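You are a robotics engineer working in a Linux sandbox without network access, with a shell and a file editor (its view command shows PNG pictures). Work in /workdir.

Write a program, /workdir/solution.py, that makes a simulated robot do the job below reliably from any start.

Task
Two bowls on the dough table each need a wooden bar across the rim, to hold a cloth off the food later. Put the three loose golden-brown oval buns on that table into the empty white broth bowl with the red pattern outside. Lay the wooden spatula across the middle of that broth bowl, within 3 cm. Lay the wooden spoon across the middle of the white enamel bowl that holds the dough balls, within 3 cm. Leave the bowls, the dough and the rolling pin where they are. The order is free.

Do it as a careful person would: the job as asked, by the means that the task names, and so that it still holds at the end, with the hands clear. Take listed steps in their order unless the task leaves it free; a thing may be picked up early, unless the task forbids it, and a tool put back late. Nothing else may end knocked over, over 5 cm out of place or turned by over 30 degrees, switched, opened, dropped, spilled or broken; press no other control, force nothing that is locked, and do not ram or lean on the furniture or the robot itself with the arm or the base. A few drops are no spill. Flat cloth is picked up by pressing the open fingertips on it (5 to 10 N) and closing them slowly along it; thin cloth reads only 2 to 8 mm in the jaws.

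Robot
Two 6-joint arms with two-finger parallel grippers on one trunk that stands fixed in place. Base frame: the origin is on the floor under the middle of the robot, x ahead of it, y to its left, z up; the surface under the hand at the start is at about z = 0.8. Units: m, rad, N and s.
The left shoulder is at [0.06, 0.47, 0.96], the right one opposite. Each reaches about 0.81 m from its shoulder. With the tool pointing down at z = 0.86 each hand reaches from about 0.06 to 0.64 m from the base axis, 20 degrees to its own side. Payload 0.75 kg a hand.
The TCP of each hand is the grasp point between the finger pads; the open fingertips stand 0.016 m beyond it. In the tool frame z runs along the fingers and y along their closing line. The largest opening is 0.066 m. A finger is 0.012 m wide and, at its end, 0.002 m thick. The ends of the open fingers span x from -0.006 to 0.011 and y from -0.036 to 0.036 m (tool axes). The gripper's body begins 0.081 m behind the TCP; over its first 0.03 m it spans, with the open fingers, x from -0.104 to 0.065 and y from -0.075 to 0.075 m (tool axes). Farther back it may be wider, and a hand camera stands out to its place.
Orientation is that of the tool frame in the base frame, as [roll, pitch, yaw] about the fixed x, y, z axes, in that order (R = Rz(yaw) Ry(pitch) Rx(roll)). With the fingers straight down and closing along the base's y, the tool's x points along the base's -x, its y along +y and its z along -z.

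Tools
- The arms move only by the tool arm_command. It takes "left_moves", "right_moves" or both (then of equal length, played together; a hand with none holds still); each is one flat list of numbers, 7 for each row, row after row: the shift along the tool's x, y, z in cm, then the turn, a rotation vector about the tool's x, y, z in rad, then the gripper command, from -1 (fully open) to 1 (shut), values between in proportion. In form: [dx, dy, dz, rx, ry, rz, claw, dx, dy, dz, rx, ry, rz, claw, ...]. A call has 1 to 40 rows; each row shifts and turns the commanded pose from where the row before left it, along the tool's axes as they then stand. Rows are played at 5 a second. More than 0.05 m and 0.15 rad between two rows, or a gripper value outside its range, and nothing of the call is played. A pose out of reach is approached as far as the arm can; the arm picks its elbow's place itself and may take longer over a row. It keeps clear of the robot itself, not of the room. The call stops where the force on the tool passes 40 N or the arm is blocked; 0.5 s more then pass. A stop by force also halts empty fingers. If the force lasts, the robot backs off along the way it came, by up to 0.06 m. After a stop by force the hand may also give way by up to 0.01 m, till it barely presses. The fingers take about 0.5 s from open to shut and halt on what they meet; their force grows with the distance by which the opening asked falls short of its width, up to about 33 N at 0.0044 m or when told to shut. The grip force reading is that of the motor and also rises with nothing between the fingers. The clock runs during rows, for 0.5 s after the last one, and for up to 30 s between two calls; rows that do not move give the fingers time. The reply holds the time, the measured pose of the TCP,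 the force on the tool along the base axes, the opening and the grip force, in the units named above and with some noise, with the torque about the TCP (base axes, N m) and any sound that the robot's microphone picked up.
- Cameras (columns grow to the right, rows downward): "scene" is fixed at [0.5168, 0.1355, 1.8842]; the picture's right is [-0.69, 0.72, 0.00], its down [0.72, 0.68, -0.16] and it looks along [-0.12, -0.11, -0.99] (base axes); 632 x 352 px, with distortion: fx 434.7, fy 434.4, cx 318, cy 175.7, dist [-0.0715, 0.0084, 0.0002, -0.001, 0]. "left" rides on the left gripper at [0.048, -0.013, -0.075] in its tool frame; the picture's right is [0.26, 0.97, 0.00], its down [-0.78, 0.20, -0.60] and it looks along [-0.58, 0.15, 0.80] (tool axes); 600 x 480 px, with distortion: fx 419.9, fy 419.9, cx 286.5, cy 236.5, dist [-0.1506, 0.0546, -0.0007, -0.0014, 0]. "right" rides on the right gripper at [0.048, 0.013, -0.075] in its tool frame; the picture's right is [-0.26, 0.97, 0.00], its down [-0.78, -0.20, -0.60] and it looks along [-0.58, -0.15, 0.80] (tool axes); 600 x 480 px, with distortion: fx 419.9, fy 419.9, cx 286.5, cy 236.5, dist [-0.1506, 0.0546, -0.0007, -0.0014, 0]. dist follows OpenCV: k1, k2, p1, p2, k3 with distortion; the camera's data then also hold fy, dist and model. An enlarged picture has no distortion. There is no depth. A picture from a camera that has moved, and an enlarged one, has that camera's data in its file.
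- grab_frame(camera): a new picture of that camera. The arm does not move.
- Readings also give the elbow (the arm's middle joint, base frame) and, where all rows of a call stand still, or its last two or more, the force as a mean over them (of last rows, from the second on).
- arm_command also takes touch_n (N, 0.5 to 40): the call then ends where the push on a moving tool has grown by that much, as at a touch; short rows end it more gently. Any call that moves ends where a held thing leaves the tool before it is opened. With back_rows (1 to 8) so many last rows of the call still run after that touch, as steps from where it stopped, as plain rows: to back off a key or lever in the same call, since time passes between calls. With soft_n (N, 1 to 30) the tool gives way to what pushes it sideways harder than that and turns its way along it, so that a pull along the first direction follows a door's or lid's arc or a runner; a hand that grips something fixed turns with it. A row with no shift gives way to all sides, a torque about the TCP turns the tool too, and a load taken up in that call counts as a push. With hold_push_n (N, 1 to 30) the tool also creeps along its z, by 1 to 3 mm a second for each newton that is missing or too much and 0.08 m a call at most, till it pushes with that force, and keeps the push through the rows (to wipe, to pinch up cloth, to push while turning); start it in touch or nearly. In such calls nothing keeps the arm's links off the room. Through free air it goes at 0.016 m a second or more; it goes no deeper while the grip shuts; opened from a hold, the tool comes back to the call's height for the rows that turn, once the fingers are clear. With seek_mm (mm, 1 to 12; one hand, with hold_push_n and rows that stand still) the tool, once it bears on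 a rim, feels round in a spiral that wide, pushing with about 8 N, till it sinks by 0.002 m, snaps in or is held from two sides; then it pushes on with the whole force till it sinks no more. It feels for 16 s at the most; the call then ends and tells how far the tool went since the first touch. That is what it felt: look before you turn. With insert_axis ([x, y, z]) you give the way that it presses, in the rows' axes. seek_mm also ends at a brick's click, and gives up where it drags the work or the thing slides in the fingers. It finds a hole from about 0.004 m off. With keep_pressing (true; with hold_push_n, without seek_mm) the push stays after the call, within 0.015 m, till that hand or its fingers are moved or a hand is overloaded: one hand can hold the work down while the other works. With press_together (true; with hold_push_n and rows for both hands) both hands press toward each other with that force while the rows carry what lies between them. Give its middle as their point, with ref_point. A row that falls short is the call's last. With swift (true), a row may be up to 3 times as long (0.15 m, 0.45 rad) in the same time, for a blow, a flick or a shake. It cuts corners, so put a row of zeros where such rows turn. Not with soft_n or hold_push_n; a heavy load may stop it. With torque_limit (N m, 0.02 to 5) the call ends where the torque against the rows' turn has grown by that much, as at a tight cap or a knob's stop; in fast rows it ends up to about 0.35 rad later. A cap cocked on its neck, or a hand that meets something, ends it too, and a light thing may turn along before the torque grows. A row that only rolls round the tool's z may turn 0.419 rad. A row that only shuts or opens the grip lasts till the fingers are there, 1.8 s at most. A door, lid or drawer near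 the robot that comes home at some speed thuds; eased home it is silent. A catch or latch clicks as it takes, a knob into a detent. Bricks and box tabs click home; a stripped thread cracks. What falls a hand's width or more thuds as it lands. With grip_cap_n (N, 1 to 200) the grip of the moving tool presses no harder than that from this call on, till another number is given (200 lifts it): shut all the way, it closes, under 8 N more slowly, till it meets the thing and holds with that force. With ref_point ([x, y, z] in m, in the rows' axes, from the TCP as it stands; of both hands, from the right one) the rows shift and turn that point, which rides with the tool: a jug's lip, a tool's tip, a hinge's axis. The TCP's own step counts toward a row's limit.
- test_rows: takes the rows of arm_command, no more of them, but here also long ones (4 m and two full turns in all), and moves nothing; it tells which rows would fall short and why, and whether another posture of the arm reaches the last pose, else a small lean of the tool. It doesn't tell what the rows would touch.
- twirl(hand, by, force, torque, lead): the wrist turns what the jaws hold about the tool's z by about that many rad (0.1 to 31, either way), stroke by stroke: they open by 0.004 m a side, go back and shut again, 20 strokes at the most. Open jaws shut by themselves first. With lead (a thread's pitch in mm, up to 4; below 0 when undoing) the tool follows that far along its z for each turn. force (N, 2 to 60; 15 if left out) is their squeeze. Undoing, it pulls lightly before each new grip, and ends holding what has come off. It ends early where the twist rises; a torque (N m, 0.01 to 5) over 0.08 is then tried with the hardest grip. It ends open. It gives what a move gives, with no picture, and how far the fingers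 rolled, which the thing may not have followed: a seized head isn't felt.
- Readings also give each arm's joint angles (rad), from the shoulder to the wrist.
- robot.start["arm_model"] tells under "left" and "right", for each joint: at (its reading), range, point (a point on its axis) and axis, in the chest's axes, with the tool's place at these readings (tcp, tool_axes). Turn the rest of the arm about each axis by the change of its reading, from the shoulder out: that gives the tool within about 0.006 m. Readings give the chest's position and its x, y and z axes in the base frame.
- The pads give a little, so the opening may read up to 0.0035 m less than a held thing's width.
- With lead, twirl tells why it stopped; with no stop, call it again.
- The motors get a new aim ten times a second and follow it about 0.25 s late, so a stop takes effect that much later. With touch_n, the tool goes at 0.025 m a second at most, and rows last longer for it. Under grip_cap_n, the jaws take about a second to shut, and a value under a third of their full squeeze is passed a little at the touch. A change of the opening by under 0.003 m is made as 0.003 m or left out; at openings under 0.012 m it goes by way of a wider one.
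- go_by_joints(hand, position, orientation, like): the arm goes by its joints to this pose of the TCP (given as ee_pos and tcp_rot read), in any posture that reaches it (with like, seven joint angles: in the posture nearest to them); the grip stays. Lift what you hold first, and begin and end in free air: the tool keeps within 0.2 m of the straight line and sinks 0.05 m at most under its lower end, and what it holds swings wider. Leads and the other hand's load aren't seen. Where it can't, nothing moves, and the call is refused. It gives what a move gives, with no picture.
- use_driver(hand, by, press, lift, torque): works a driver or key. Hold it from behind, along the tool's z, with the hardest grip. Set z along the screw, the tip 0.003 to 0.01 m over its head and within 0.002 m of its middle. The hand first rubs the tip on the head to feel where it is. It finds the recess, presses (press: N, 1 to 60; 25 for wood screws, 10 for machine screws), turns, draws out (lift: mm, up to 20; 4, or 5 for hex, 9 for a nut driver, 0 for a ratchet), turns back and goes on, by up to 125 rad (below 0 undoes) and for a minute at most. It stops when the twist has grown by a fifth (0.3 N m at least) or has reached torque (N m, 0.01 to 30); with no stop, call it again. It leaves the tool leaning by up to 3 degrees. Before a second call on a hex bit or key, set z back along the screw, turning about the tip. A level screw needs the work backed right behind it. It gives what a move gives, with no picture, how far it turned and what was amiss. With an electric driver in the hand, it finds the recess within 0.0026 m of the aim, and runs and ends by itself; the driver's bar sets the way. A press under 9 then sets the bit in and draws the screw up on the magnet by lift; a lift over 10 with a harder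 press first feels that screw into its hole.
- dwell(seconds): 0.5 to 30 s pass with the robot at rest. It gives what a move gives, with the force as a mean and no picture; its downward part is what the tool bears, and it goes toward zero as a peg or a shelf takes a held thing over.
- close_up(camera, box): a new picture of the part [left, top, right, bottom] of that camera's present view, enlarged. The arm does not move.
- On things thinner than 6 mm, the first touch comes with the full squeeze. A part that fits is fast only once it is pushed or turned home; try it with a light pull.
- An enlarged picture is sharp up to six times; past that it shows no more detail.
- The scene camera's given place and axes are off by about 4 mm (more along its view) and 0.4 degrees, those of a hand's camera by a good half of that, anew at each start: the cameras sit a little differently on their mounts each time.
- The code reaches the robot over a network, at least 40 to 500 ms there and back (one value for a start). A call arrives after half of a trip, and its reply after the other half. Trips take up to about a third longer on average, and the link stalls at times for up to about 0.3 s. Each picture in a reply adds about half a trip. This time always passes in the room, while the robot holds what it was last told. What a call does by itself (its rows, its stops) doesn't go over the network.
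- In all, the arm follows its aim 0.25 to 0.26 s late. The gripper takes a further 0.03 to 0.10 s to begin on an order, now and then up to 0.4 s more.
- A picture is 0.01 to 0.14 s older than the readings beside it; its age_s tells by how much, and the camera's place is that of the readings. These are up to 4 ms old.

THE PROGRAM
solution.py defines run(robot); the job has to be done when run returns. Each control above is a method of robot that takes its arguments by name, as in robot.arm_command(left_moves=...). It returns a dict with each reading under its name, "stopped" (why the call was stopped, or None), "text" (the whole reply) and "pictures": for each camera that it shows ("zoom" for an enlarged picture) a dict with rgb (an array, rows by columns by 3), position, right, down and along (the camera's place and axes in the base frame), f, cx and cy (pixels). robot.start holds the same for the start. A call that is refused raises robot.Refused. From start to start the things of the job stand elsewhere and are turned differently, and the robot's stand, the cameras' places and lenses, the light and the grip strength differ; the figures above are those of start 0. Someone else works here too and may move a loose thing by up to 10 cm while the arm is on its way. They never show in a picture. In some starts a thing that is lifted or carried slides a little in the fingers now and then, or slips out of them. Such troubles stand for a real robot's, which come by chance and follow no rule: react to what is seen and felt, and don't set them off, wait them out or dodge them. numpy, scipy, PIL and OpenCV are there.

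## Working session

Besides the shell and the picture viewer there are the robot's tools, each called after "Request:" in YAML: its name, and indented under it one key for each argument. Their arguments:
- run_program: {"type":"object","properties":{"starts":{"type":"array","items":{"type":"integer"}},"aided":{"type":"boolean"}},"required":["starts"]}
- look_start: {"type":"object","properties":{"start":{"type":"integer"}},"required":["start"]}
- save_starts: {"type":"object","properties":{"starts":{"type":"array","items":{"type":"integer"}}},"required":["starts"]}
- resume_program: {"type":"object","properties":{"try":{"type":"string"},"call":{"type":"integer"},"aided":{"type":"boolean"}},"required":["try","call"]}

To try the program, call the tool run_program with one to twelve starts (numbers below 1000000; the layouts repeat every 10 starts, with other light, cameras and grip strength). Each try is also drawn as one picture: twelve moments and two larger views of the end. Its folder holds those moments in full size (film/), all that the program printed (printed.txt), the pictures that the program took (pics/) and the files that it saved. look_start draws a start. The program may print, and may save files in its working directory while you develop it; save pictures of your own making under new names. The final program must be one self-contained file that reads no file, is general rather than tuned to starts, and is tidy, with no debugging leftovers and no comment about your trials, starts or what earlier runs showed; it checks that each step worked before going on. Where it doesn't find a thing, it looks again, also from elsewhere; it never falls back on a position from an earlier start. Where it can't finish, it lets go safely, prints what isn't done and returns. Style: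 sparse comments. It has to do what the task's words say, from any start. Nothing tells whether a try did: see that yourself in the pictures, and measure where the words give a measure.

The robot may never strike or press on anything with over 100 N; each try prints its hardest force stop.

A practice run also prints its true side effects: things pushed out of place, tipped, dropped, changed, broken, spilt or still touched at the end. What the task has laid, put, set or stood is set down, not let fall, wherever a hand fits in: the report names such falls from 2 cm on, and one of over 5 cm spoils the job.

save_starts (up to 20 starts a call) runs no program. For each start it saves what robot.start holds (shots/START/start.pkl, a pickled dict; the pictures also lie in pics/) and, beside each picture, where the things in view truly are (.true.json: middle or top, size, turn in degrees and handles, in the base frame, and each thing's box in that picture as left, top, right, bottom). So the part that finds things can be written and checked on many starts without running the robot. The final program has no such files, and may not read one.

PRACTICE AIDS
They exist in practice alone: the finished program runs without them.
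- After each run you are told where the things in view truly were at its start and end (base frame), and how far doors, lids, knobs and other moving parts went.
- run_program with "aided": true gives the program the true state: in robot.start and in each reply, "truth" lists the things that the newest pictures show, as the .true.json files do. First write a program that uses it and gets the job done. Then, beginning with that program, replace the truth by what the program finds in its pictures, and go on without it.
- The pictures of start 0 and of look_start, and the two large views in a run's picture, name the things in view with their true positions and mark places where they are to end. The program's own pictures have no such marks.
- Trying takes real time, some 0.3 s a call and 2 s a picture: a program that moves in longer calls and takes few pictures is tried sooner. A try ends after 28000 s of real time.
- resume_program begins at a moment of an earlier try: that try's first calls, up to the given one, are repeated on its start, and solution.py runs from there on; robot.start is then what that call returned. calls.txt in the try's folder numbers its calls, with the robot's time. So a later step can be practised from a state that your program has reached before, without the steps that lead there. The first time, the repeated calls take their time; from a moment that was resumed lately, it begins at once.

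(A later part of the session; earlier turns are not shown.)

View /workdir/w/a.png

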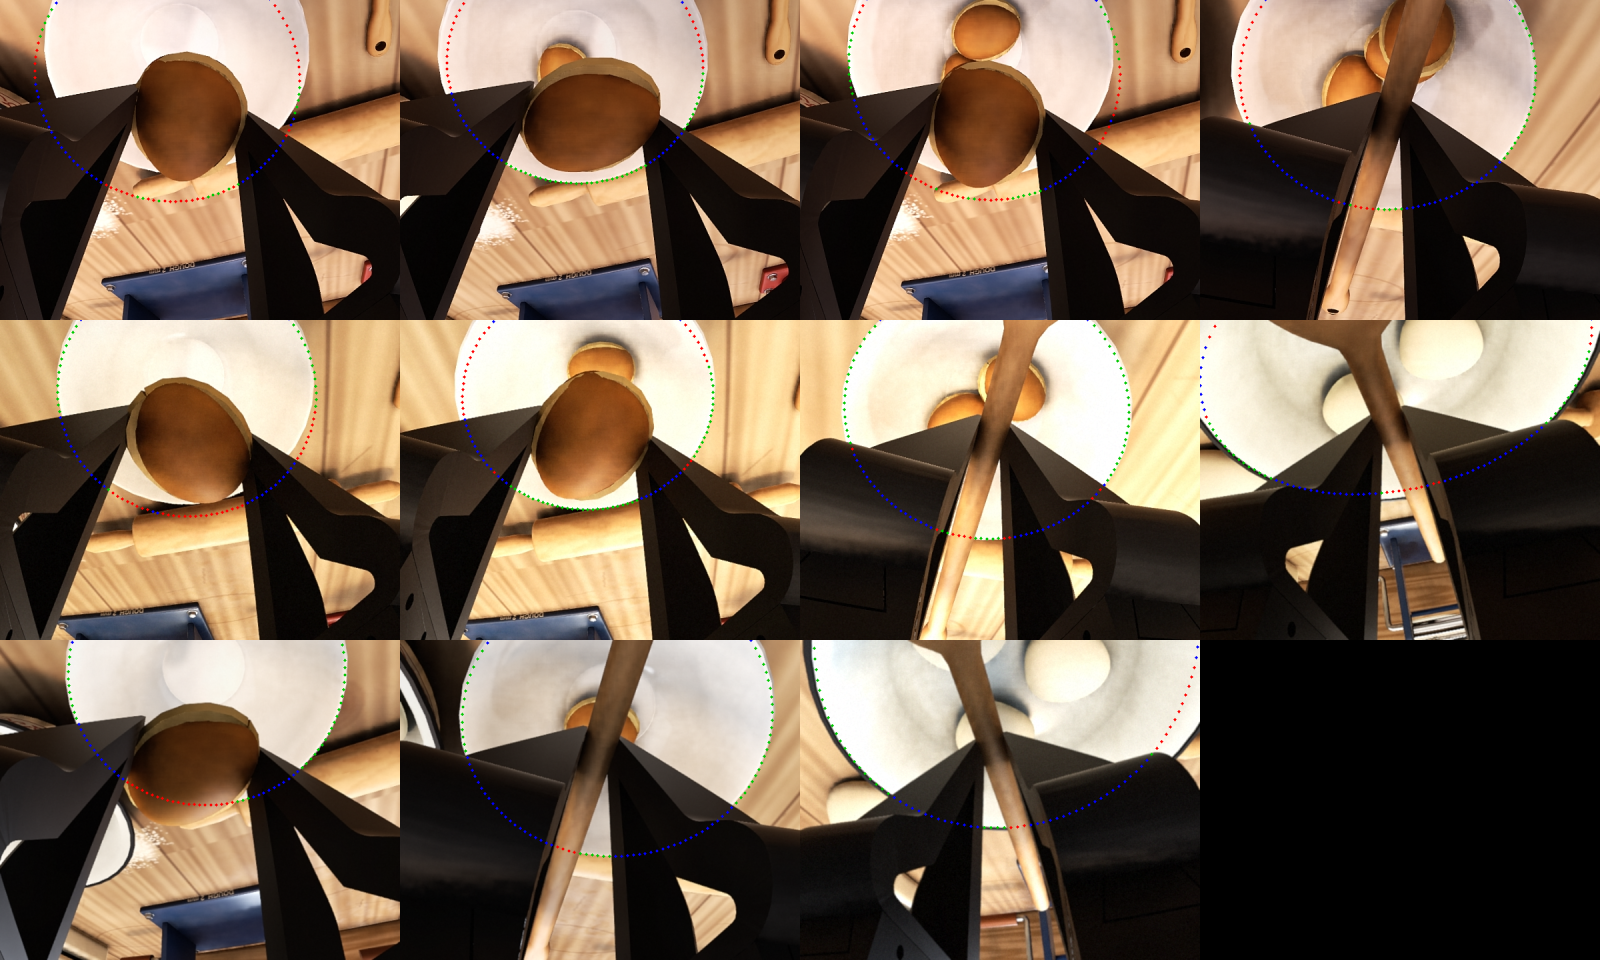

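```bash
cd /workdir; ls; ls w; wc -l w/*.py; cat w/main.py
```

```text
__pycache__
pics
runs
shots
solution.py
start0
w
a.png
b.png
devtail.py
lg.sh
lib.py
m0.png
m1.png
main.py
mk.sh
pnp.py
pv.py
shape.py
t1.py
t2.py
vis.py
   33 w/devtail.py
   26 w/lib.py
  544 w/main.py
   27 w/pnp.py
   22 w/pv.py
   38 w/shape.py
   22 w/t1.py
   20 w/t2.py
  134 w/vis.py
  866 total
"""Puts three buns into the broth bowl, then lays the spatula and the spoon across the two bowls."""
from itertools import product

import cv2
import numpy as np
from scipy.spatial.transform import Rotation

TABLE = 0.80
AREA = (0.22, 0.80, -0.66, 0.66)
UP = np.array([0.0, 0.0, 1.0])
BROTH, ENAMEL = "broth bowl", "enamel bowl"
RIM = {BROTH: (0.0785, 0.873), ENAMEL: (0.107, 0.870)}  # radius, height
HALF_WIDTH_MM = {  # along the utensil, from the handle's end to the head
    "spoon": [(-150, 2), (-147, 5.8), (-60, 5.8), (60, 5.1), (66, 6.5), (75, 15), (82, 20), (95, 23.5),
              (110, 24.4), (125, 22.7), (136, 18.5), (145, 11), (149.5, 2)],
    "spatula": [(-149, 2), (-145, 7.5), (-135, 9.5), (-125, 8.7), (-113, 6), (0, 5.3), (71, 5.3), (79, 9),
                (99, 29), (144, 29.5), (147.5, 15), (148.5, 1)],
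    "handle": [(-45, 5.3), (45, 5.3)],
}
BOWL_OF = {"spatula": BROTH, "spoon": ENAMEL}
HANDLE_RADIUS = 0.006
BALANCE = 0.028  # from a utensil's middle toward its head
BUN_HALF = np.array([0.0245, 0.0195, 0.0145])
CAP_AREA = 1.25e-3
BUN_GRIP_N = 4.5
OPEN = 0.066
TIP = 0.016
WRIST = 0.2
REACH = 0.585  # shoulder to wrist, short of the stretched arm


class Retry(Exception):
    """This attempt is off; look again and start the step anew."""


# Geometry

def turn(yaw):
    return Rotation.from_euler("z", yaw).as_matrix()


def heading(yaw):
    return np.array([np.cos(yaw), np.sin(yaw), 0.0])


def wrap(angle):
    return (angle + np.pi) % (2 * np.pi) - np.pi


def apart(a, b):
    return np.linalg.norm(np.asarray(a)[..., :2] - np.asarray(b)[..., :2], axis=-1)


def tool_axes(yaw, lean):
    """Fingers down and leaning toward the heading yaw, closing level across it."""
    return Rotation.from_euler("yz", [-lean, yaw]).as_matrix() @ np.diag([-1.0, 1.0, -1.0])


def frame(pose):
    return Rotation.from_euler("xyz", pose[3:]).as_matrix()


def along(pose, offsets):
    return pose[:3] + np.multiply.outer(offsets, frame(pose)[:, 0])


def outline(name, step=0.004):
    """Points round a thing's edge and their outward normals, in its own frame."""
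    if name in RIM:
        a = np.linspace(0, 2 * np.pi, 120, endpoint=False)
        normals = np.c_[np.cos(a), np.sin(a), 0 * a]
        return normals * RIM[name][0], normals
    side = np.array(HALF_WIDTH_MM[name]) / 1000
    loop = np.vstack([side * [1, -1], side[::-1], side[:1] * [1, -1]])
    run = np.r_[0, np.cumsum(np.linalg.norm(np.diff(loop, axis=0), axis=1))]
    at = np.arange(0, run[-1], step)
    points = np.c_[np.interp(at, run, loop[:, 0]), np.interp(at, run, loop[:, 1]), 0 * at]
    normals = np.cross(np.roll(points, -1, 0) - np.roll(points, 1, 0), UP)
    return points, normals / np.linalg.norm(normals, axis=1, keepdims=True)


def gripper_points(opening):
    """Points on the outside of the fingers and of the body, in the tool frame."""
    fingers = [(0.002 + x * (0.008 + 0.16 * d), y * (opening / 2 + t * (0.003 + 0.36 * d)), TIP - d)
               for d in np.linspace(0, 0.097, 10) for x in (-1, 1) for y in (-1, 1) for t in (0, 1)]
    body = product(np.linspace(-0.104, 0.065, 7), np.linspace(-0.075, 0.075, 7), (-0.081, -0.11))
    return np.array(fingers + list(body))


def bowl_gap(points, name, middle):
    """Rough distance of points from a bowl's wall."""
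    radius, top = RIM[name]
    depth = np.clip(top - points[..., 2], 0, top - TABLE) / (top - TABLE)
    wall = radius + 0.002 - 0.04 * depth ** 2
    return np.hypot(apart(points, middle) - wall, np.maximum(points[..., 2] - top, 0)) - 0.003


# Seeing

class View:
    """One picture with its camera."""

    def __init__(self, picture):
        self.eye = np.array(picture["position"], float)
        self.axes = np.array([picture["right"], picture["down"], picture["along"]], float)
        self.focal = np.array([picture["f"], picture.get("fy", picture["f"])])
        self.middle = np.array([picture["cx"], picture["cy"]])
        self.dist = np.array(picture.get("dist", np.zeros(5)), float)
        rgb = cv2.GaussianBlur(np.asarray(picture["rgb"], np.float32), (0, 0), 0.7)
        self.size = np.array(rgb.shape[1::-1])
        red, green, blue = cv2.split(rgb)
        self.wood = red - blue
        self.white = 1.5 * blue - 0.5 * red
        self.orange = np.log((red + 15) ** 2 / ((green + 15) * (blue + 15)))
        self.dark = ((red < 120) & (self.wood < 30)).astype(np.float32)

    def layer(self, name):
        return self.white if name in RIM else self.wood

    def project(self, points):
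        q = (np.asarray(points, float) - self.eye) @ self.axes.T
        xy = q[..., :2] / np.maximum(q[..., 2:], 1e-3)
        x, y = xy[..., 0], xy[..., 1]
        r2 = np.minimum(x * x + y * y, 2.0)
        k1, k2, p1, p2, k3 = self.dist
        k = 1 + r2 * (k1 + r2 * (k2 + r2 * k3))
        bent = [x * k + 2 * p1 * x * y + p2 * (r2 + 2 * x * x), y * k + p1 * (r2 + 2 * y * y) + 2 * p2 * x * y]
        return np.stack(bent, -1) * self.focal + self.middle

    def sample(self, layer, points):
        """The layer's values at a 2-D array of points; NaN outside the picture."""
        uv = np.clip(self.project(points), -9, 9999).astype(np.float32)
        return cv2.remap(layer, uv[..., 0], uv[..., 1], cv2.INTER_LINEAR, borderValue=np.nan)

    def at_height(self, point, z):
        return self.eye + (point - self.eye) * (z - self.eye[2]) / (point[2] - self.eye[2])


def around(point, half):
    return point[0] - half, point[0] + half, point[1] - half, point[1] + half


def plane(area, z, step):
    x, y = np.meshgrid(np.arange(*area[:2], step), np.arange(*area[2:], step), indexing="ij")
    return np.stack([x, y, np.full_like(x, z)], -1)


def sweep(view, name, z, area=AREA, count=1, step=0.003):
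    """The likeliest level poses of a thing's outline in the area, at height z."""
    points, normals = outline(name)
    margin = int(np.abs(points).max() / step) + 4
    grid = plane(np.add(area, np.array([-1, 1, -1, 1]) * margin * step), z, step)
    flat = cv2.GaussianBlur(view.sample(view.layer(name), grid), (5, 5), 0.8)
    fall = -np.nan_to_num(np.stack(np.gradient(flat), -1))
    fall /= np.linalg.norm(fall, axis=-1, keepdims=True) + (8 if name in RIM else 3)
    peaks = []
    for yaw in [0.0] if name in RIM else np.radians(np.arange(0, 360, 2.5)):
        cells = np.round(points @ turn(yaw).T / step).astype(int)[:, :2]
        low = cells.min(0)
        stencil = np.zeros((*(cells.max(0) + 1 - low), 2), np.float32)
        np.add.at(stencil, tuple((cells - low).T), (normals @ turn(yaw).T)[:, :2])
        score = cv2.matchTemplate(fall, stencil, cv2.TM_CCORR)
        for _ in range(count):
            _, top, _, (col, row) = cv2.minMaxLoc(score)
            peaks.append((top, np.r_[grid[row - low[0], col - low[1]], 0, 0, yaw]))
            cv2.circle(score, (col, row), 25, 0, -1)
    poses = []
    for _, pose in sorted(peaks, key=lambda peak: -peak[0]):
        if all(apart(pose, other) > 0.06 for other in poses):
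            poses.append(pose)
    return poses[:count]


def evidence(view, name, poses, gap=0.0025):
    """Edge contrast (-1 to 1) along the outline for each pose; NaN where hidden or out of the picture."""
    points, normals = outline(name)
    turns = Rotation.from_euler("xyz", poses[:, 3:]).as_matrix().transpose(0, 2, 1)
    inner, outer = ((points + side * gap * normals) @ turns + poses[:, None, :3] for side in (-1, 1))
    step = view.sample(view.layer(name), inner) - view.sample(view.layer(name), outer)
    return np.where(view.sample(view.dark, inner) > 0.5, np.nan, np.tanh(step / (50 if name in RIM else 20)))


def fit(view, name, pose, spread, gaps=(0.006, 0.004, 0.0025, 0.0015)):
    """Refines a pose (x, y, z, roll, pitch, yaw) with the given doubts; returns it with its evidence."""
    rng = np.random.default_rng(0)
    spread = np.array(spread, float)
    free = spread > 0
    mean, cov = np.zeros(free.sum()), np.eye(free.sum())
    for i, gap in enumerate(np.repeat(gaps, 3)):
        draws = rng.multivariate_normal(mean, cov, 3000 if i == 0 else 300)
        poses = np.tile(pose, (len(draws), 1))
        poses[:, free] += draws * spread[free]
        score = np.nan_to_num(evidence(view, name, poses, gap)).mean(1) - 0.004 * (draws ** 2).sum(1)
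        top = np.argsort(-score)[:20]
        mean, cov = draws[top[:5]].mean(0), 1.3 * np.cov(draws[top].T) + 1e-4 * np.eye(len(mean))
    return poses[top[0]], evidence(view, name, poses[top[:1]])[0]


def support(edges):
    """The share of an outline that the picture bears out."""
    return np.nan_to_num(edges).mean()


def bun_caps(view, area=AREA, step=0.001):
    """The buns' orange caps as (pose, area as a share of one whole cap)."""
    grid = plane(area, TABLE + 0.018, step)
    flat = view.sample(view.orange, grid)
    wood = view.orange[(view.wood > 35) & (view.orange < 1.1)]
    level = np.median(wood) if wood.size > 1000 else 0.6
    mask = (np.nan_to_num(flat) > level + 0.58).astype(np.uint8)
    mask = cv2.morphologyEx(mask, cv2.MORPH_OPEN, cv2.getStructuringElement(cv2.MORPH_ELLIPSE, (15, 15)))
    count, labels = cv2.connectedComponents(mask)
    caps = []
    for k in range(1, count):
        points = grid[labels == k]
        size, axes = np.linalg.eigh(np.cov(points[:, :2].T))
        if np.percentile(flat[labels == k], 80) > level + 0.7:
            yaw = np.arctan2(axes[1, 1], axes[0, 1])
            caps.append((np.r_[points.mean(0), 0, 0, yaw], len(points) * step ** 2 / CAP_AREA))
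    return caps


# Moving

class Hand:
    def __init__(self, job, side):
        self.job, self.side = job, side
        start = job.robot.start
        self.shoulder = np.add(start["arm_model"][side]["point"][1], start["chest position"])
        self.opening = OPEN
        self.holding = False
        self.parked = False

    @property
    def place(self):
        return np.array(self.job.state[self.side + "_ee_pos"])

    @property
    def axes(self):
        return Rotation.from_euler("xyz", self.job.state[self.side + "_tcp_rot"]).as_matrix()

    @property
    def width(self):
        return self.job.state[self.side + "_grip_width"]

    def bearing(self, point):
        return np.arctan2(*(point[:2] - self.shoulder[:2])[::-1])

    def reaches(self, point, axes, reach=REACH):
        wrist = point - WRIST * axes[:, 2] - self.shoulder
        twist = wrap(np.arctan2(-axes[0, 1], axes[1, 1]) - np.arctan2(wrist[1], wrist[0]))
        return np.linalg.norm(wrist) <= reach and np.hypot(*wrist[:2]) > 0.15 and abs(twist) < 2.3

    def rows(self, point, axes, speed, rest):
        """An eased straight path from the present pose, then some rows at rest."""
        shift, start = point - self.place, self.axes
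        spin = Rotation.from_matrix(start.T @ axes).as_rotvec()
        count = int(min(36, max(np.linalg.norm(shift) / (0.2 * speed), np.linalg.norm(spin) / 0.11) * 1.3 + 1))
        shares = np.minimum(np.minimum(np.arange(count), np.arange(count)[::-1]) + 1.0, 2)
        rows, done = [], 0.0
        for share in np.r_[shares / shares.sum(), np.zeros(rest)]:
            now = start @ Rotation.from_rotvec(spin * done).as_matrix()
            rows += [*(now.T @ shift * share * 100), *(spin * share), 1 - 2 * self.opening / OPEN]
            done += share
        return [float(x) for x in rows]

    def move(self, point, axes=None, speed=0.2, rest=0, **options):
        """One straight move; returns why it stopped early, or None."""
        self.parked = False
        rows = self.rows(point, self.axes if axes is None else axes, speed, rest)
        self.job.state = self.job.robot.arm_command(**{self.side + "_moves": rows}, **options)
        if self.holding and self.width < 0.003:
            self.holding = False
            raise Retry("it slipped out of the fingers")
        return self.job.state["stopped"]

    def go(self, point, axes=None, speed=0.2, within=None):
        """A move through free air, corrected for the soft joints until it is within the given distance."""
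        axes = self.axes if axes is None else axes
        for _ in range(4):
            stopped = self.move(point, axes, speed, rest=1 if within else 0)
            if stopped:
                raise Retry(f"the arm was stopped: {stopped}")
            if not within or np.linalg.norm(point - self.place) < within:
                return

    def grip(self, opening, newtons=200):
        self.opening = opening
        self.move(self.place, rest=6 if opening == 0 else 2, grip_cap_n=newtons)

    def look(self):
        return View(self.job.robot.grab_frame(camera=self.side)["pictures"][self.side])

    def park(self):
        if self.parked:
            return
        if self.place[2] < 0.96:
            self.move(np.r_[self.place[:2], 0.98] - 0.02 * heading(self.bearing(self.place)))
        sign = np.sign(self.shoulder[1])
        self.opening = OPEN
        self.move(self.shoulder + [0.07, -0.17 * sign, 0.1], tool_axes(-0.9 * sign, 0))
        self.parked = True


# The job

class Job:
    def __init__(self, robot):
        self.robot, self.state = robot, robot.start
        self.hands = [Hand(self, "left"), Hand(self, "right")]
        self.scene = View(robot.start["pictures"]["scene"])
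        self.bowls, self.utensils, self.buns, self.served = {}, {}, [], []

    def zoom(self, points, margin):
        """A close-up of the scene camera round these points."""
        corners = np.reshape(points, (-1, 1, 3)) + margin * np.array([[1, 0, 0], [-1, 0, 0], [0, 1, 0], [0, -1, 0]])
        uv = self.scene.project(corners.reshape(-1, 3))
        low = np.clip(uv.min(0), 0, self.scene.size - 40)
        high = np.clip(uv.max(0), low + 40, self.scene.size)
        box = [int(x) for x in (*low, *high)]
        return View(self.robot.close_up(camera="scene", box=box)["pictures"]["zoom"])

    def survey(self):
        for hand in self.hands:
            hand.park()
        self.scene = View(self.robot.grab_frame(camera="scene")["pictures"]["scene"])
        for name, (_, top) in RIM.items():
            pose, edges = fit(self.scene, name, sweep(self.scene, name, top)[0], [0.004, 0.004, 0, 0, 0, 0])
            self.bowls[name] = pose[:3]
        self.buns, self.served = [], []
        for pose, size in bun_caps(self.scene):
            if apart(self.scene.at_height(pose[:3], RIM[BROTH][1]), self.bowls[BROTH]) < RIM[BROTH][0]:
                self.served.append(self.scene.at_height(pose[:3], TABLE + 0.035))
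            elif 0.55 < size < 1.6:
                self.buns.append(pose)
        print("bowls", self.bowls, "buns", self.buns, "served", self.served)  #DEV

    def find_utensil(self, name):
        for pose in sweep(self.scene, name, TABLE + HANDLE_RADIUS, count=3):
            view = self.zoom(along(pose, [-0.15, 0.15]), 0.05)
            fits = {kind: fit(view, kind, pose, [0.01, 0.006, 0.03, 0, 0, 0.025]) for kind in BOWL_OF}
            print(name, {k: (f[0], support(f[1])) for k, f in fits.items()})  #DEV
            if max(fits, key=lambda kind: support(fits[kind][1])) == name and support(fits[name][1]) > 0.5:
                pose = fits[name][0]
                z = TABLE + HANDLE_RADIUS if pose[2] < 0.845 else RIM[BOWL_OF[name]][1] + HANDLE_RADIUS
                pose[:3] = view.at_height(pose[:3], z)
                self.utensils[name] = pose
                return pose
        raise Retry(f"the {name} is not in sight")

    def clearance(self, point, axes, opening, spare=None):
        """The least gap between the gripper and the things round it, bar the one at spare."""
        points = point + gripper_points(opening) @ axes.T
        gaps = [bowl_gap(points, name, middle).min() for name, middle in self.bowls.items()]
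        for bun in self.buns:
            if bun is not spare:
                gaps.append(np.linalg.norm(points - bun[:3], axis=1).min() - BUN_HALF[0])
        return min(gaps)

    def plan_bun_grasp(self, hand, bun):
        plans = []
        for yaw, lean in product(np.radians(np.arange(-180, 180, 7.5)), np.radians([0, 8, 15, 20, 25, 30])):
            axes = tool_axes(yaw, lean)
            point = np.r_[bun[:2], TABLE + 0.0145] - 0.008 * axes[:, 2]
            if hand.reaches(point, axes) and hand.reaches(point - 0.09 * axes[:, 2], axes):
                gap = min(self.clearance(point, axes, OPEN, bun), 0.018)
                cost = np.sin(yaw - bun[5]) ** 2 + 2 * lean + 0.15 * abs(wrap(yaw - hand.bearing(bun))) - 150 * gap
                plans.append((cost, gap, axes, np.degrees([yaw, lean])))
        print("bun plan", min(plans, key=lambda plan: plan[0])[1::2] if plans else None)  #DEV
        return min(plans, key=lambda plan: plan[0])[2] if plans else None

    def sight_bun(self, hand, guess, slack):
        """The bun's middle from the hand camera; its apparent size gives the distance."""
        view = hand.look()
        caps = [cap for cap in bun_caps(view, around(guess, 0.08), 0.0005) if 0.6 < cap[1] < 1.7]
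        if not caps:
            raise Retry("the bun is not where it was")
        pose, size = min(caps, key=lambda cap: apart(cap[0], guess))
        middle = view.eye + (pose[:3] - view.eye) / np.sqrt(size) - 0.004 * UP
        print("sight bun", middle, size, np.degrees(pose[5]), "guess", guess)  #DEV
        if apart(middle, guess) > slack:
            raise Retry("the bun has been moved")
        return middle

    def pick_bun(self, hand, bun, axes):
        middle = np.r_[bun[:2], TABLE + BUN_HALF[2]]
        hand.opening = OPEN
        hand.go(middle - 0.09 * axes[:, 2] + 0.06 * UP, axes)
        hand.go(middle - 0.09 * axes[:, 2], axes, 0.12, within=0.006)
        middle = self.sight_bun(hand, middle, 0.04)
        hand.go(middle - 0.045 * axes[:, 2], axes, 0.08, within=0.003)
        middle = self.sight_bun(hand, middle, 0.012)
        point = middle - 0.008 * axes[:, 2] - 0.002 * axes[:, 0]
        hand.move(point - 0.02 * UP, axes, 0.03, touch_n=4)  #EXP
        print("TOUCH dz", (hand.place - point) * 1000)  #DEV
        hand.go(np.r_[point[:2], hand.place[2] + 0.005], axes, 0.03, within=0.002)  #EXP
        hand.look()  #DEV
        hand.grip(0, BUN_GRIP_N)
        if hand.width < 0.025:
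            raise Retry("the fingers missed the bun")
        hand.holding = True
        hand.go(hand.place + 0.11 * UP - 0.02 * axes[:, 2], axes, 0.1)

    def sight_rim(self, hand, name):
        """The middle of a bowl's rim from the hand camera."""
        view = hand.look()
        pose = np.r_[self.bowls[name], 0, 0, 0]
        pose, edges = fit(view, name, pose, [0.015, 0.015, 0.008, 0.05, 0.05, 0], (0.012, 0.006, 0.003, 0.001))
        print("sight rim", pose, support(edges), np.isfinite(edges).mean(), "scene", self.bowls[name])  #DEV
        return pose

    def serve_bun(self, hand):
        bowl = self.bowls[BROTH]
        yaw = hand.bearing(bowl)
        lean = next(a for a in np.radians([0, 5, 10, 15, 20, 25, 30])
                    if hand.reaches(bowl + 0.025 * heading(yaw) - 0.02 * UP, tool_axes(yaw, a)))
        axes = tool_axes(yaw, lean)
        hand.go(bowl - 0.08 * axes[:, 2] - 0.02 * heading(yaw), axes, 0.12, within=0.006)
        rim = self.sight_rim(hand, BROTH)[:3]
        spots = []
        for r, a in product((0, 0.01, 0.02, 0.028), np.radians(np.arange(0, 360, 20))):
            offset = r * heading(yaw + a)
            z = TABLE + 0.022 + 0.012 * (r / 0.028) ** 2
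            for other in self.served:
                d = apart(bowl + offset, other)
                z = max(z, TABLE + 0.028 + 0.029 * np.sqrt(max(0, 1 - (d / 0.046) ** 2)))
            spots.append((z + (0.01 * abs(np.sin(a)) if self.served else -0.02 * np.cos(a) * r / 0.028), z, offset))
        _, z, offset = min(spots, key=lambda spot: spot[0])
        point = np.r_[rim[:2] + offset[:2], z + rim[2] - bowl[2] + 0.006] - 0.008 * axes[:, 2]
        print("spot", offset, z, np.degrees(lean))  #DEV
        hand.go(point + (rim[2] + 0.025 - point[2]) * axes[:, 2] / axes[2, 2], axes, 0.08, within=0.004)
        hand.move(point, axes, 0.04, touch_n=4)
        hand.look()  #DEV
        hand.holding = False
        hand.grip(min(OPEN, hand.width + 0.012))
        hand.go(point - 0.09 * axes[:, 2], axes, 0.08)

    def plan_bar(self, hand, name, pose):
        bowl = self.bowls[BOWL_OF[name]]
        grasp = along(pose, BALANCE)
        plans = []
        for lean, yaw in product(np.radians(np.arange(0, 45, 2.5)), np.radians(np.arange(-70, 71, 5))):
            pick_axes, lay_axes = tool_axes(pose[5] + np.pi, lean), tool_axes(yaw, lean)
            spot = bowl - BALANCE * heading(yaw)
            if not (hand.reaches(grasp, pick_axes) and hand.reaches(grasp + 0.11 * UP, pick_axes)
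                    and hand.reaches(spot + 0.045 * UP, lay_axes)):
                continue
            bar = bowl + np.outer(np.linspace(-0.15, 0.15, 31), heading(yaw))
            gaps = [apart(bar, middle).min() - RIM[other][0] for other, middle in self.bowls.items() if other != BOWL_OF[name]]
            gaps += [apart(bar[:, None], along(lay, np.linspace(-0.15, 0.15, 31))).min()
                     for other, lay in self.utensils.items() if other != name]
            plans.append((lean + 0.3 * abs(yaw) - 30 * min(*gaps, 0.06), lean, yaw))
        if not plans:
            raise Retry(f"the {name} is out of reach")
        return min(plans)[1:]

    def sight_handle(self, hand, guess, yaw, slack):
        view = hand.look()
        poses = np.array([np.r_[guess + shift * heading(yaw + np.pi / 2), 0, 0, yaw + skew]
                          for shift in np.arange(-0.04, 0.04, 0.001) for skew in np.radians(np.arange(-10, 11))])
        score = np.nan_to_num(evidence(view, "handle", poses)).mean(1)
        best = poses[score.argmax()]
        print("sight handle", best, score.max(), "guess", guess)  #DEV
        if score.max() < 0.3 or apart(best, guess) > slack:
            raise Retry("the handle has been moved")
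        return best[:3]

    def lay(self, name):
        pose = self.find_utensil(name)
        hand = self.hands[0 if name == "spatula" else 1]
        lean, yaw = self.plan_bar(hand, name, pose)
        print("plan", np.degrees([lean, yaw]))  #DEV
        axes = tool_axes(pose[5] + np.pi, lean)
        grasp = along(pose, BALANCE)
        hand.opening = 0.045
        hand.go(grasp - 0.08 * axes[:, 2] + 0.08 * UP, axes)
        hand.go(grasp - 0.08 * axes[:, 2], axes, 0.12, within=0.006)
        grasp = self.sight_handle(hand, grasp, pose[5], 0.035)
        hand.go(grasp - 0.05 * axes[:, 2], axes, 0.06, within=0.003)
        grasp = self.sight_handle(hand, grasp, pose[5], 0.008)
        self.zoom(along(pose, [-0.15, 0.15]), 0.05)  #DEV
        point = grasp - 0.011 * axes[:, 2] - 0.003 * axes[:, 0]
        hand.go(point + 0.018 * UP, axes, 0.06, within=0.003)
        hand.move(point - 0.02 * UP, axes, 0.025, touch_n=4)
        print("TOUCH dz", (hand.place - point) * 1000)  #DEV
        hand.look()  #DEV
        hand.grip(0)
        if hand.width < 0.004:
            raise Retry(f"the fingers missed the {name}")
        hand.holding = True
        lift = hand.place - grasp
        hand.go(hand.place + 0.11 * UP, axes, 0.1)
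        hand.look()  #DEV
        bowl = self.bowls[BOWL_OF[name]]
        axes = tool_axes(yaw, lean)
        point = bowl - BALANCE * heading(yaw) + HANDLE_RADIUS * UP + turn(yaw - pose[5] - np.pi) @ lift
        hand.go(point + 0.035 * UP, axes, 0.12, within=0.004)
        self.sight_rim(hand, BOWL_OF[name])  #DEV
        view = self.zoom(bowl, 0.2)
        held, edges = fit(view, name, np.r_[bowl + 0.041 * UP, 0, 0, yaw + np.pi], [0.015, 0.015, 0, 0, 0, 0.05])
        print("held", held, support(edges), np.isfinite(edges).mean(), "bowl", bowl)  #DEV
        if support(edges) > 0.2:
            point[:2] += bowl[:2] - held[:2]
        hand.go(point + 0.02 * UP, axes, 0.05, within=0.003)
        hand.move(point - 0.025 * UP, axes, 0.025, touch_n=3)
        print("TOUCH dz", (hand.place - point) * 1000)  #DEV
        hand.look()  #DEV
        hand.holding = False
        hand.grip(0.04)
        hand.go(hand.place - 0.05 * axes[:, 2] + 0.02 * UP, axes, 0.06)

    def step(self, work):
        try:
            self.survey()
            return work()
        except Retry as why:
            print("again:", why)
            for hand in self.hands:
                hand.holding = False
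                if not hand.parked:
                    hand.grip(OPEN)

    def next_bun(self):
        if not self.buns:
            return True
        hand = self.hands[0]
        bun = min(self.buns, key=lambda pose: apart(pose, hand.shoulder))
        self.pick_bun(hand, bun, self.plan_bun_grasp(hand, bun))
        self.serve_bun(hand)

    def work(self):
        for _ in range(7):
            if self.step(self.next_bun):
                break
        for name in BOWL_OF:
            for _ in range(3):
                if self.step(lambda: self.lay(name) or True):
                    break
            self.survey()
            self.find_utensil(name)


def run(robot):
    Job(robot).work()
```

```bash
cd /workdir/w; cat mk.sh devtail.py lg.sh pv.py lib.py; ls ../runs; nproc; free -g
```

```text
#!/bin/bash
cd /workdir/w
if [ "$1" = final ]; then grep -v '#DEV' main.py > ../solution.py; else
python3 - <<'PY'
s=open('main.py').read()+open('devtail.py').read()
s=s.replace('\n_run = run\n','''\n_run = run
import builtins
_f = open('dev.txt', 'a')
def print(*a, **k):
    builtins.print(*a, **k, file=_f, flush=True)
    if a and str(a[0]).startswith(('again', 'Not done', 'Done')): builtins.print(*a, **k)
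''')
open('../solution.py','w').write(s)
PY
fi
python3 -m py_compile ../solution.py && wc -l ../solution.py


_run = run
class _Log:
    def __init__(s, robot):
        s.r, s.start, s.Refused, s.n = robot, robot.start, robot.Refused, 0
        s.last = {}
    def __getattr__(s, name):
        def call(**k):
            r = getattr(s.r, name)(**k); s.n += 1
            if name == 'arm_command':
                for h in ('left', 'right'):
                    if h + '_moves' in k:
                        m = np.reshape(k[h + '_moves'], (-1, 7))
                        print(f"  #{s.n} t={r['t']} {h[0]} n={len(m)} d={np.linalg.norm(m[:, :3].sum(0)) * 10:.0f}", np.array(r[h + '_ee_pos']), 'F', r[h + '_contact_force'],
                              'w', r[h + '_grip_width'], r[h + '_grip_force'], {a: b for a, b in k.items() if 'moves' not in a} or '', r['stopped'] or '',
                              *[l for l in r['text'].split('\n') if 'sound' in l or 'hear' in l or 'short' in l])
            else:
                print(f"  #{s.n} {name} {k.get('camera', '')}")
            for i, t in enumerate(r.get('truth', [])):
                if t['name'] in ('baursak', 'wooden spoon', 'wooden spatula', 'broth bowl', 'enamel bowl') and name != 'arm_command':
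                    key = (t['name'], tuple(t['centre']))
                    if key not in s.last:
                        s.last[key] = 1
                        print('      TRUTH', t['name'], t['centre'], t.get('yaw'), 'tilt', t.get('tilt'), t.get('foot_top_z'))
            return r
        return call
def run(robot):
    np.set_printoptions(precision=4, suppress=True, linewidth=250, legacy='1.25')
    try:
        _run(_Log(robot))
    finally:
        print(('.' * 100 + '\n') * 0, end='')
#!/bin/bash
sed 's/array//g; s/; the commanded pose.*//; s/stopped in row/STOP/; s/the force on the tool changed by as much as was asked/touch/; s/([a-z]* hand)//; s/\(\.[0-9][0-9][0-9][0-9]\)[0-9]*/\1/g; s/  */ /g' /workdir/runs/$1/dev.txt | grep -v "grab_frame\|close_up" | cut -c1-${2:-170}
import json,glob,cv2,numpy as np,re,importlib,sys
import main as M
from lib import grid,save
np.set_printoptions(precision=4,suppress=True,linewidth=200,legacy='1.25')
def pics(run): return sorted(glob.glob(f'/workdir/runs/{run}/pics/*.png'))
def load(f):
    p=json.load(open(f[:-4]+'.json')); p['rgb']=cv2.imread(f)[:,:,::-1].copy(); return p
def bycall(run):
    """dev.txt lines that follow each picture call, with the picture's file"""
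    L=open(f'/workdir/runs/{run}/dev.txt').read().split('\n'); F=[f for f in pics(run) if '/000_' not in f]; out=[]
    for l in L:
        if re.match(r'\s+#\d+ (grab_frame|close_up)',l): out.append([F[len(out)],int(l.split()[0][1:]),[]])
        elif out: out[-1][2].append(l)
    return out
def draw(im,v,name,pose,e=None):
    P,_=M.outline(name); uv=v.project(P@M.frame(pose).T+pose[:3])
    if e is None: e=M.evidence(v,name,pose[None])[0]
    for u,x in zip(uv,e):
        if np.abs(u).max()<5000: cv2.circle(im,tuple(int(round(a)) for a in u),2,(0,0,255) if np.isnan(x) else (0,200,0) if x>0.4 else (255,0,0),-1)
def vec(s): return np.array([float(x) for x in re.findall(r'-?\d+\.?\d*(?:e-?\d+)?',s)])
def small(im,w=400,h=320):
    k=min(w/im.shape[1],h/im.shape[0]); r=cv2.resize(im,None,fx=k,fy=k,interpolation=cv2.INTER_AREA); o=np.zeros((h,w,3),np.uint8); o[:r.shape[0],:r.shape[1]]=r[:h,:w]; return o
import numpy as np, cv2, pickle, glob
class View:
    def __init__(s,p):
        s.rgb=p['rgb']; s.c=np.array(p['position'],float)
        s.R=np.array([p['right'],p['down'],p['along']],float)
        s.f=np.array([p['f'],p.get('fy',p['f'])]); s.pp=np.array([p['cx'],p['cy']])
        s.dist=np.array(p.get('dist',np.zeros(5)),float)
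    def project(s,P):
        q=(np.asarray(P,float)-s.c)@s.R.T
        z=np.maximum(q[...,2],1e-4); x=q[...,0]/z; y=q[...,1]/z
        r2=np.minimum(x*x+y*y,2.0); k1,k2,p1,p2,k3=s.dist
        k=1+r2*(k1+r2*(k2+r2*k3))
        return np.stack([x*k+2*p1*x*y+p2*(r2+2*x*x),y*k+p1*(r2+2*y*y)+2*p2*x*y],-1)*s.f+s.pp
    def ortho(s,x0,x1,y0,y1,z,res):
        X,Y=np.meshgrid(np.arange(x0,x1,res),np.arange(y0,y1,res),indexing='ij')
        uv=s.project(np.stack([X,Y,np.full_like(X,z)],-1)).astype(np.float32)
        return cv2.remap(s.rgb,uv[...,0],uv[...,1],cv2.INTER_LINEAR)
def logs(pat):
    for d in sorted(glob.glob(pat),key=lambda d:int(d.split('start')[-1])):
        L=pickle.load(open(d+'/log.pkl','rb'))
        yield int(d.split('start')[-1]),{t:r for t,r in L}
def view(r): return View(list(r['pictures'].values())[0])
def grid(ims,n):
    while len(ims)%n: ims=ims+[np.zeros_like(ims[0])]
    return np.vstack([np.hstack(ims[i:i+n]) for i in range(0,len(ims),n)])
def save(name,im): cv2.imwrite(name,im[:,:,::-1] if im.ndim==3 else im)
002_start0
003_start0
004_start1
004_start10
004_start13
004_start14
004_start15
004_start16
004_start17
004_start19
004_start2
004_start3
004_start4
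004_start5
005_start0
005_start1
005_start2
006_start3
2
               total        used        free      shared  buff/cache   available
Mem:               3           0           3           0           0           3
Swap:              0           0           0
```

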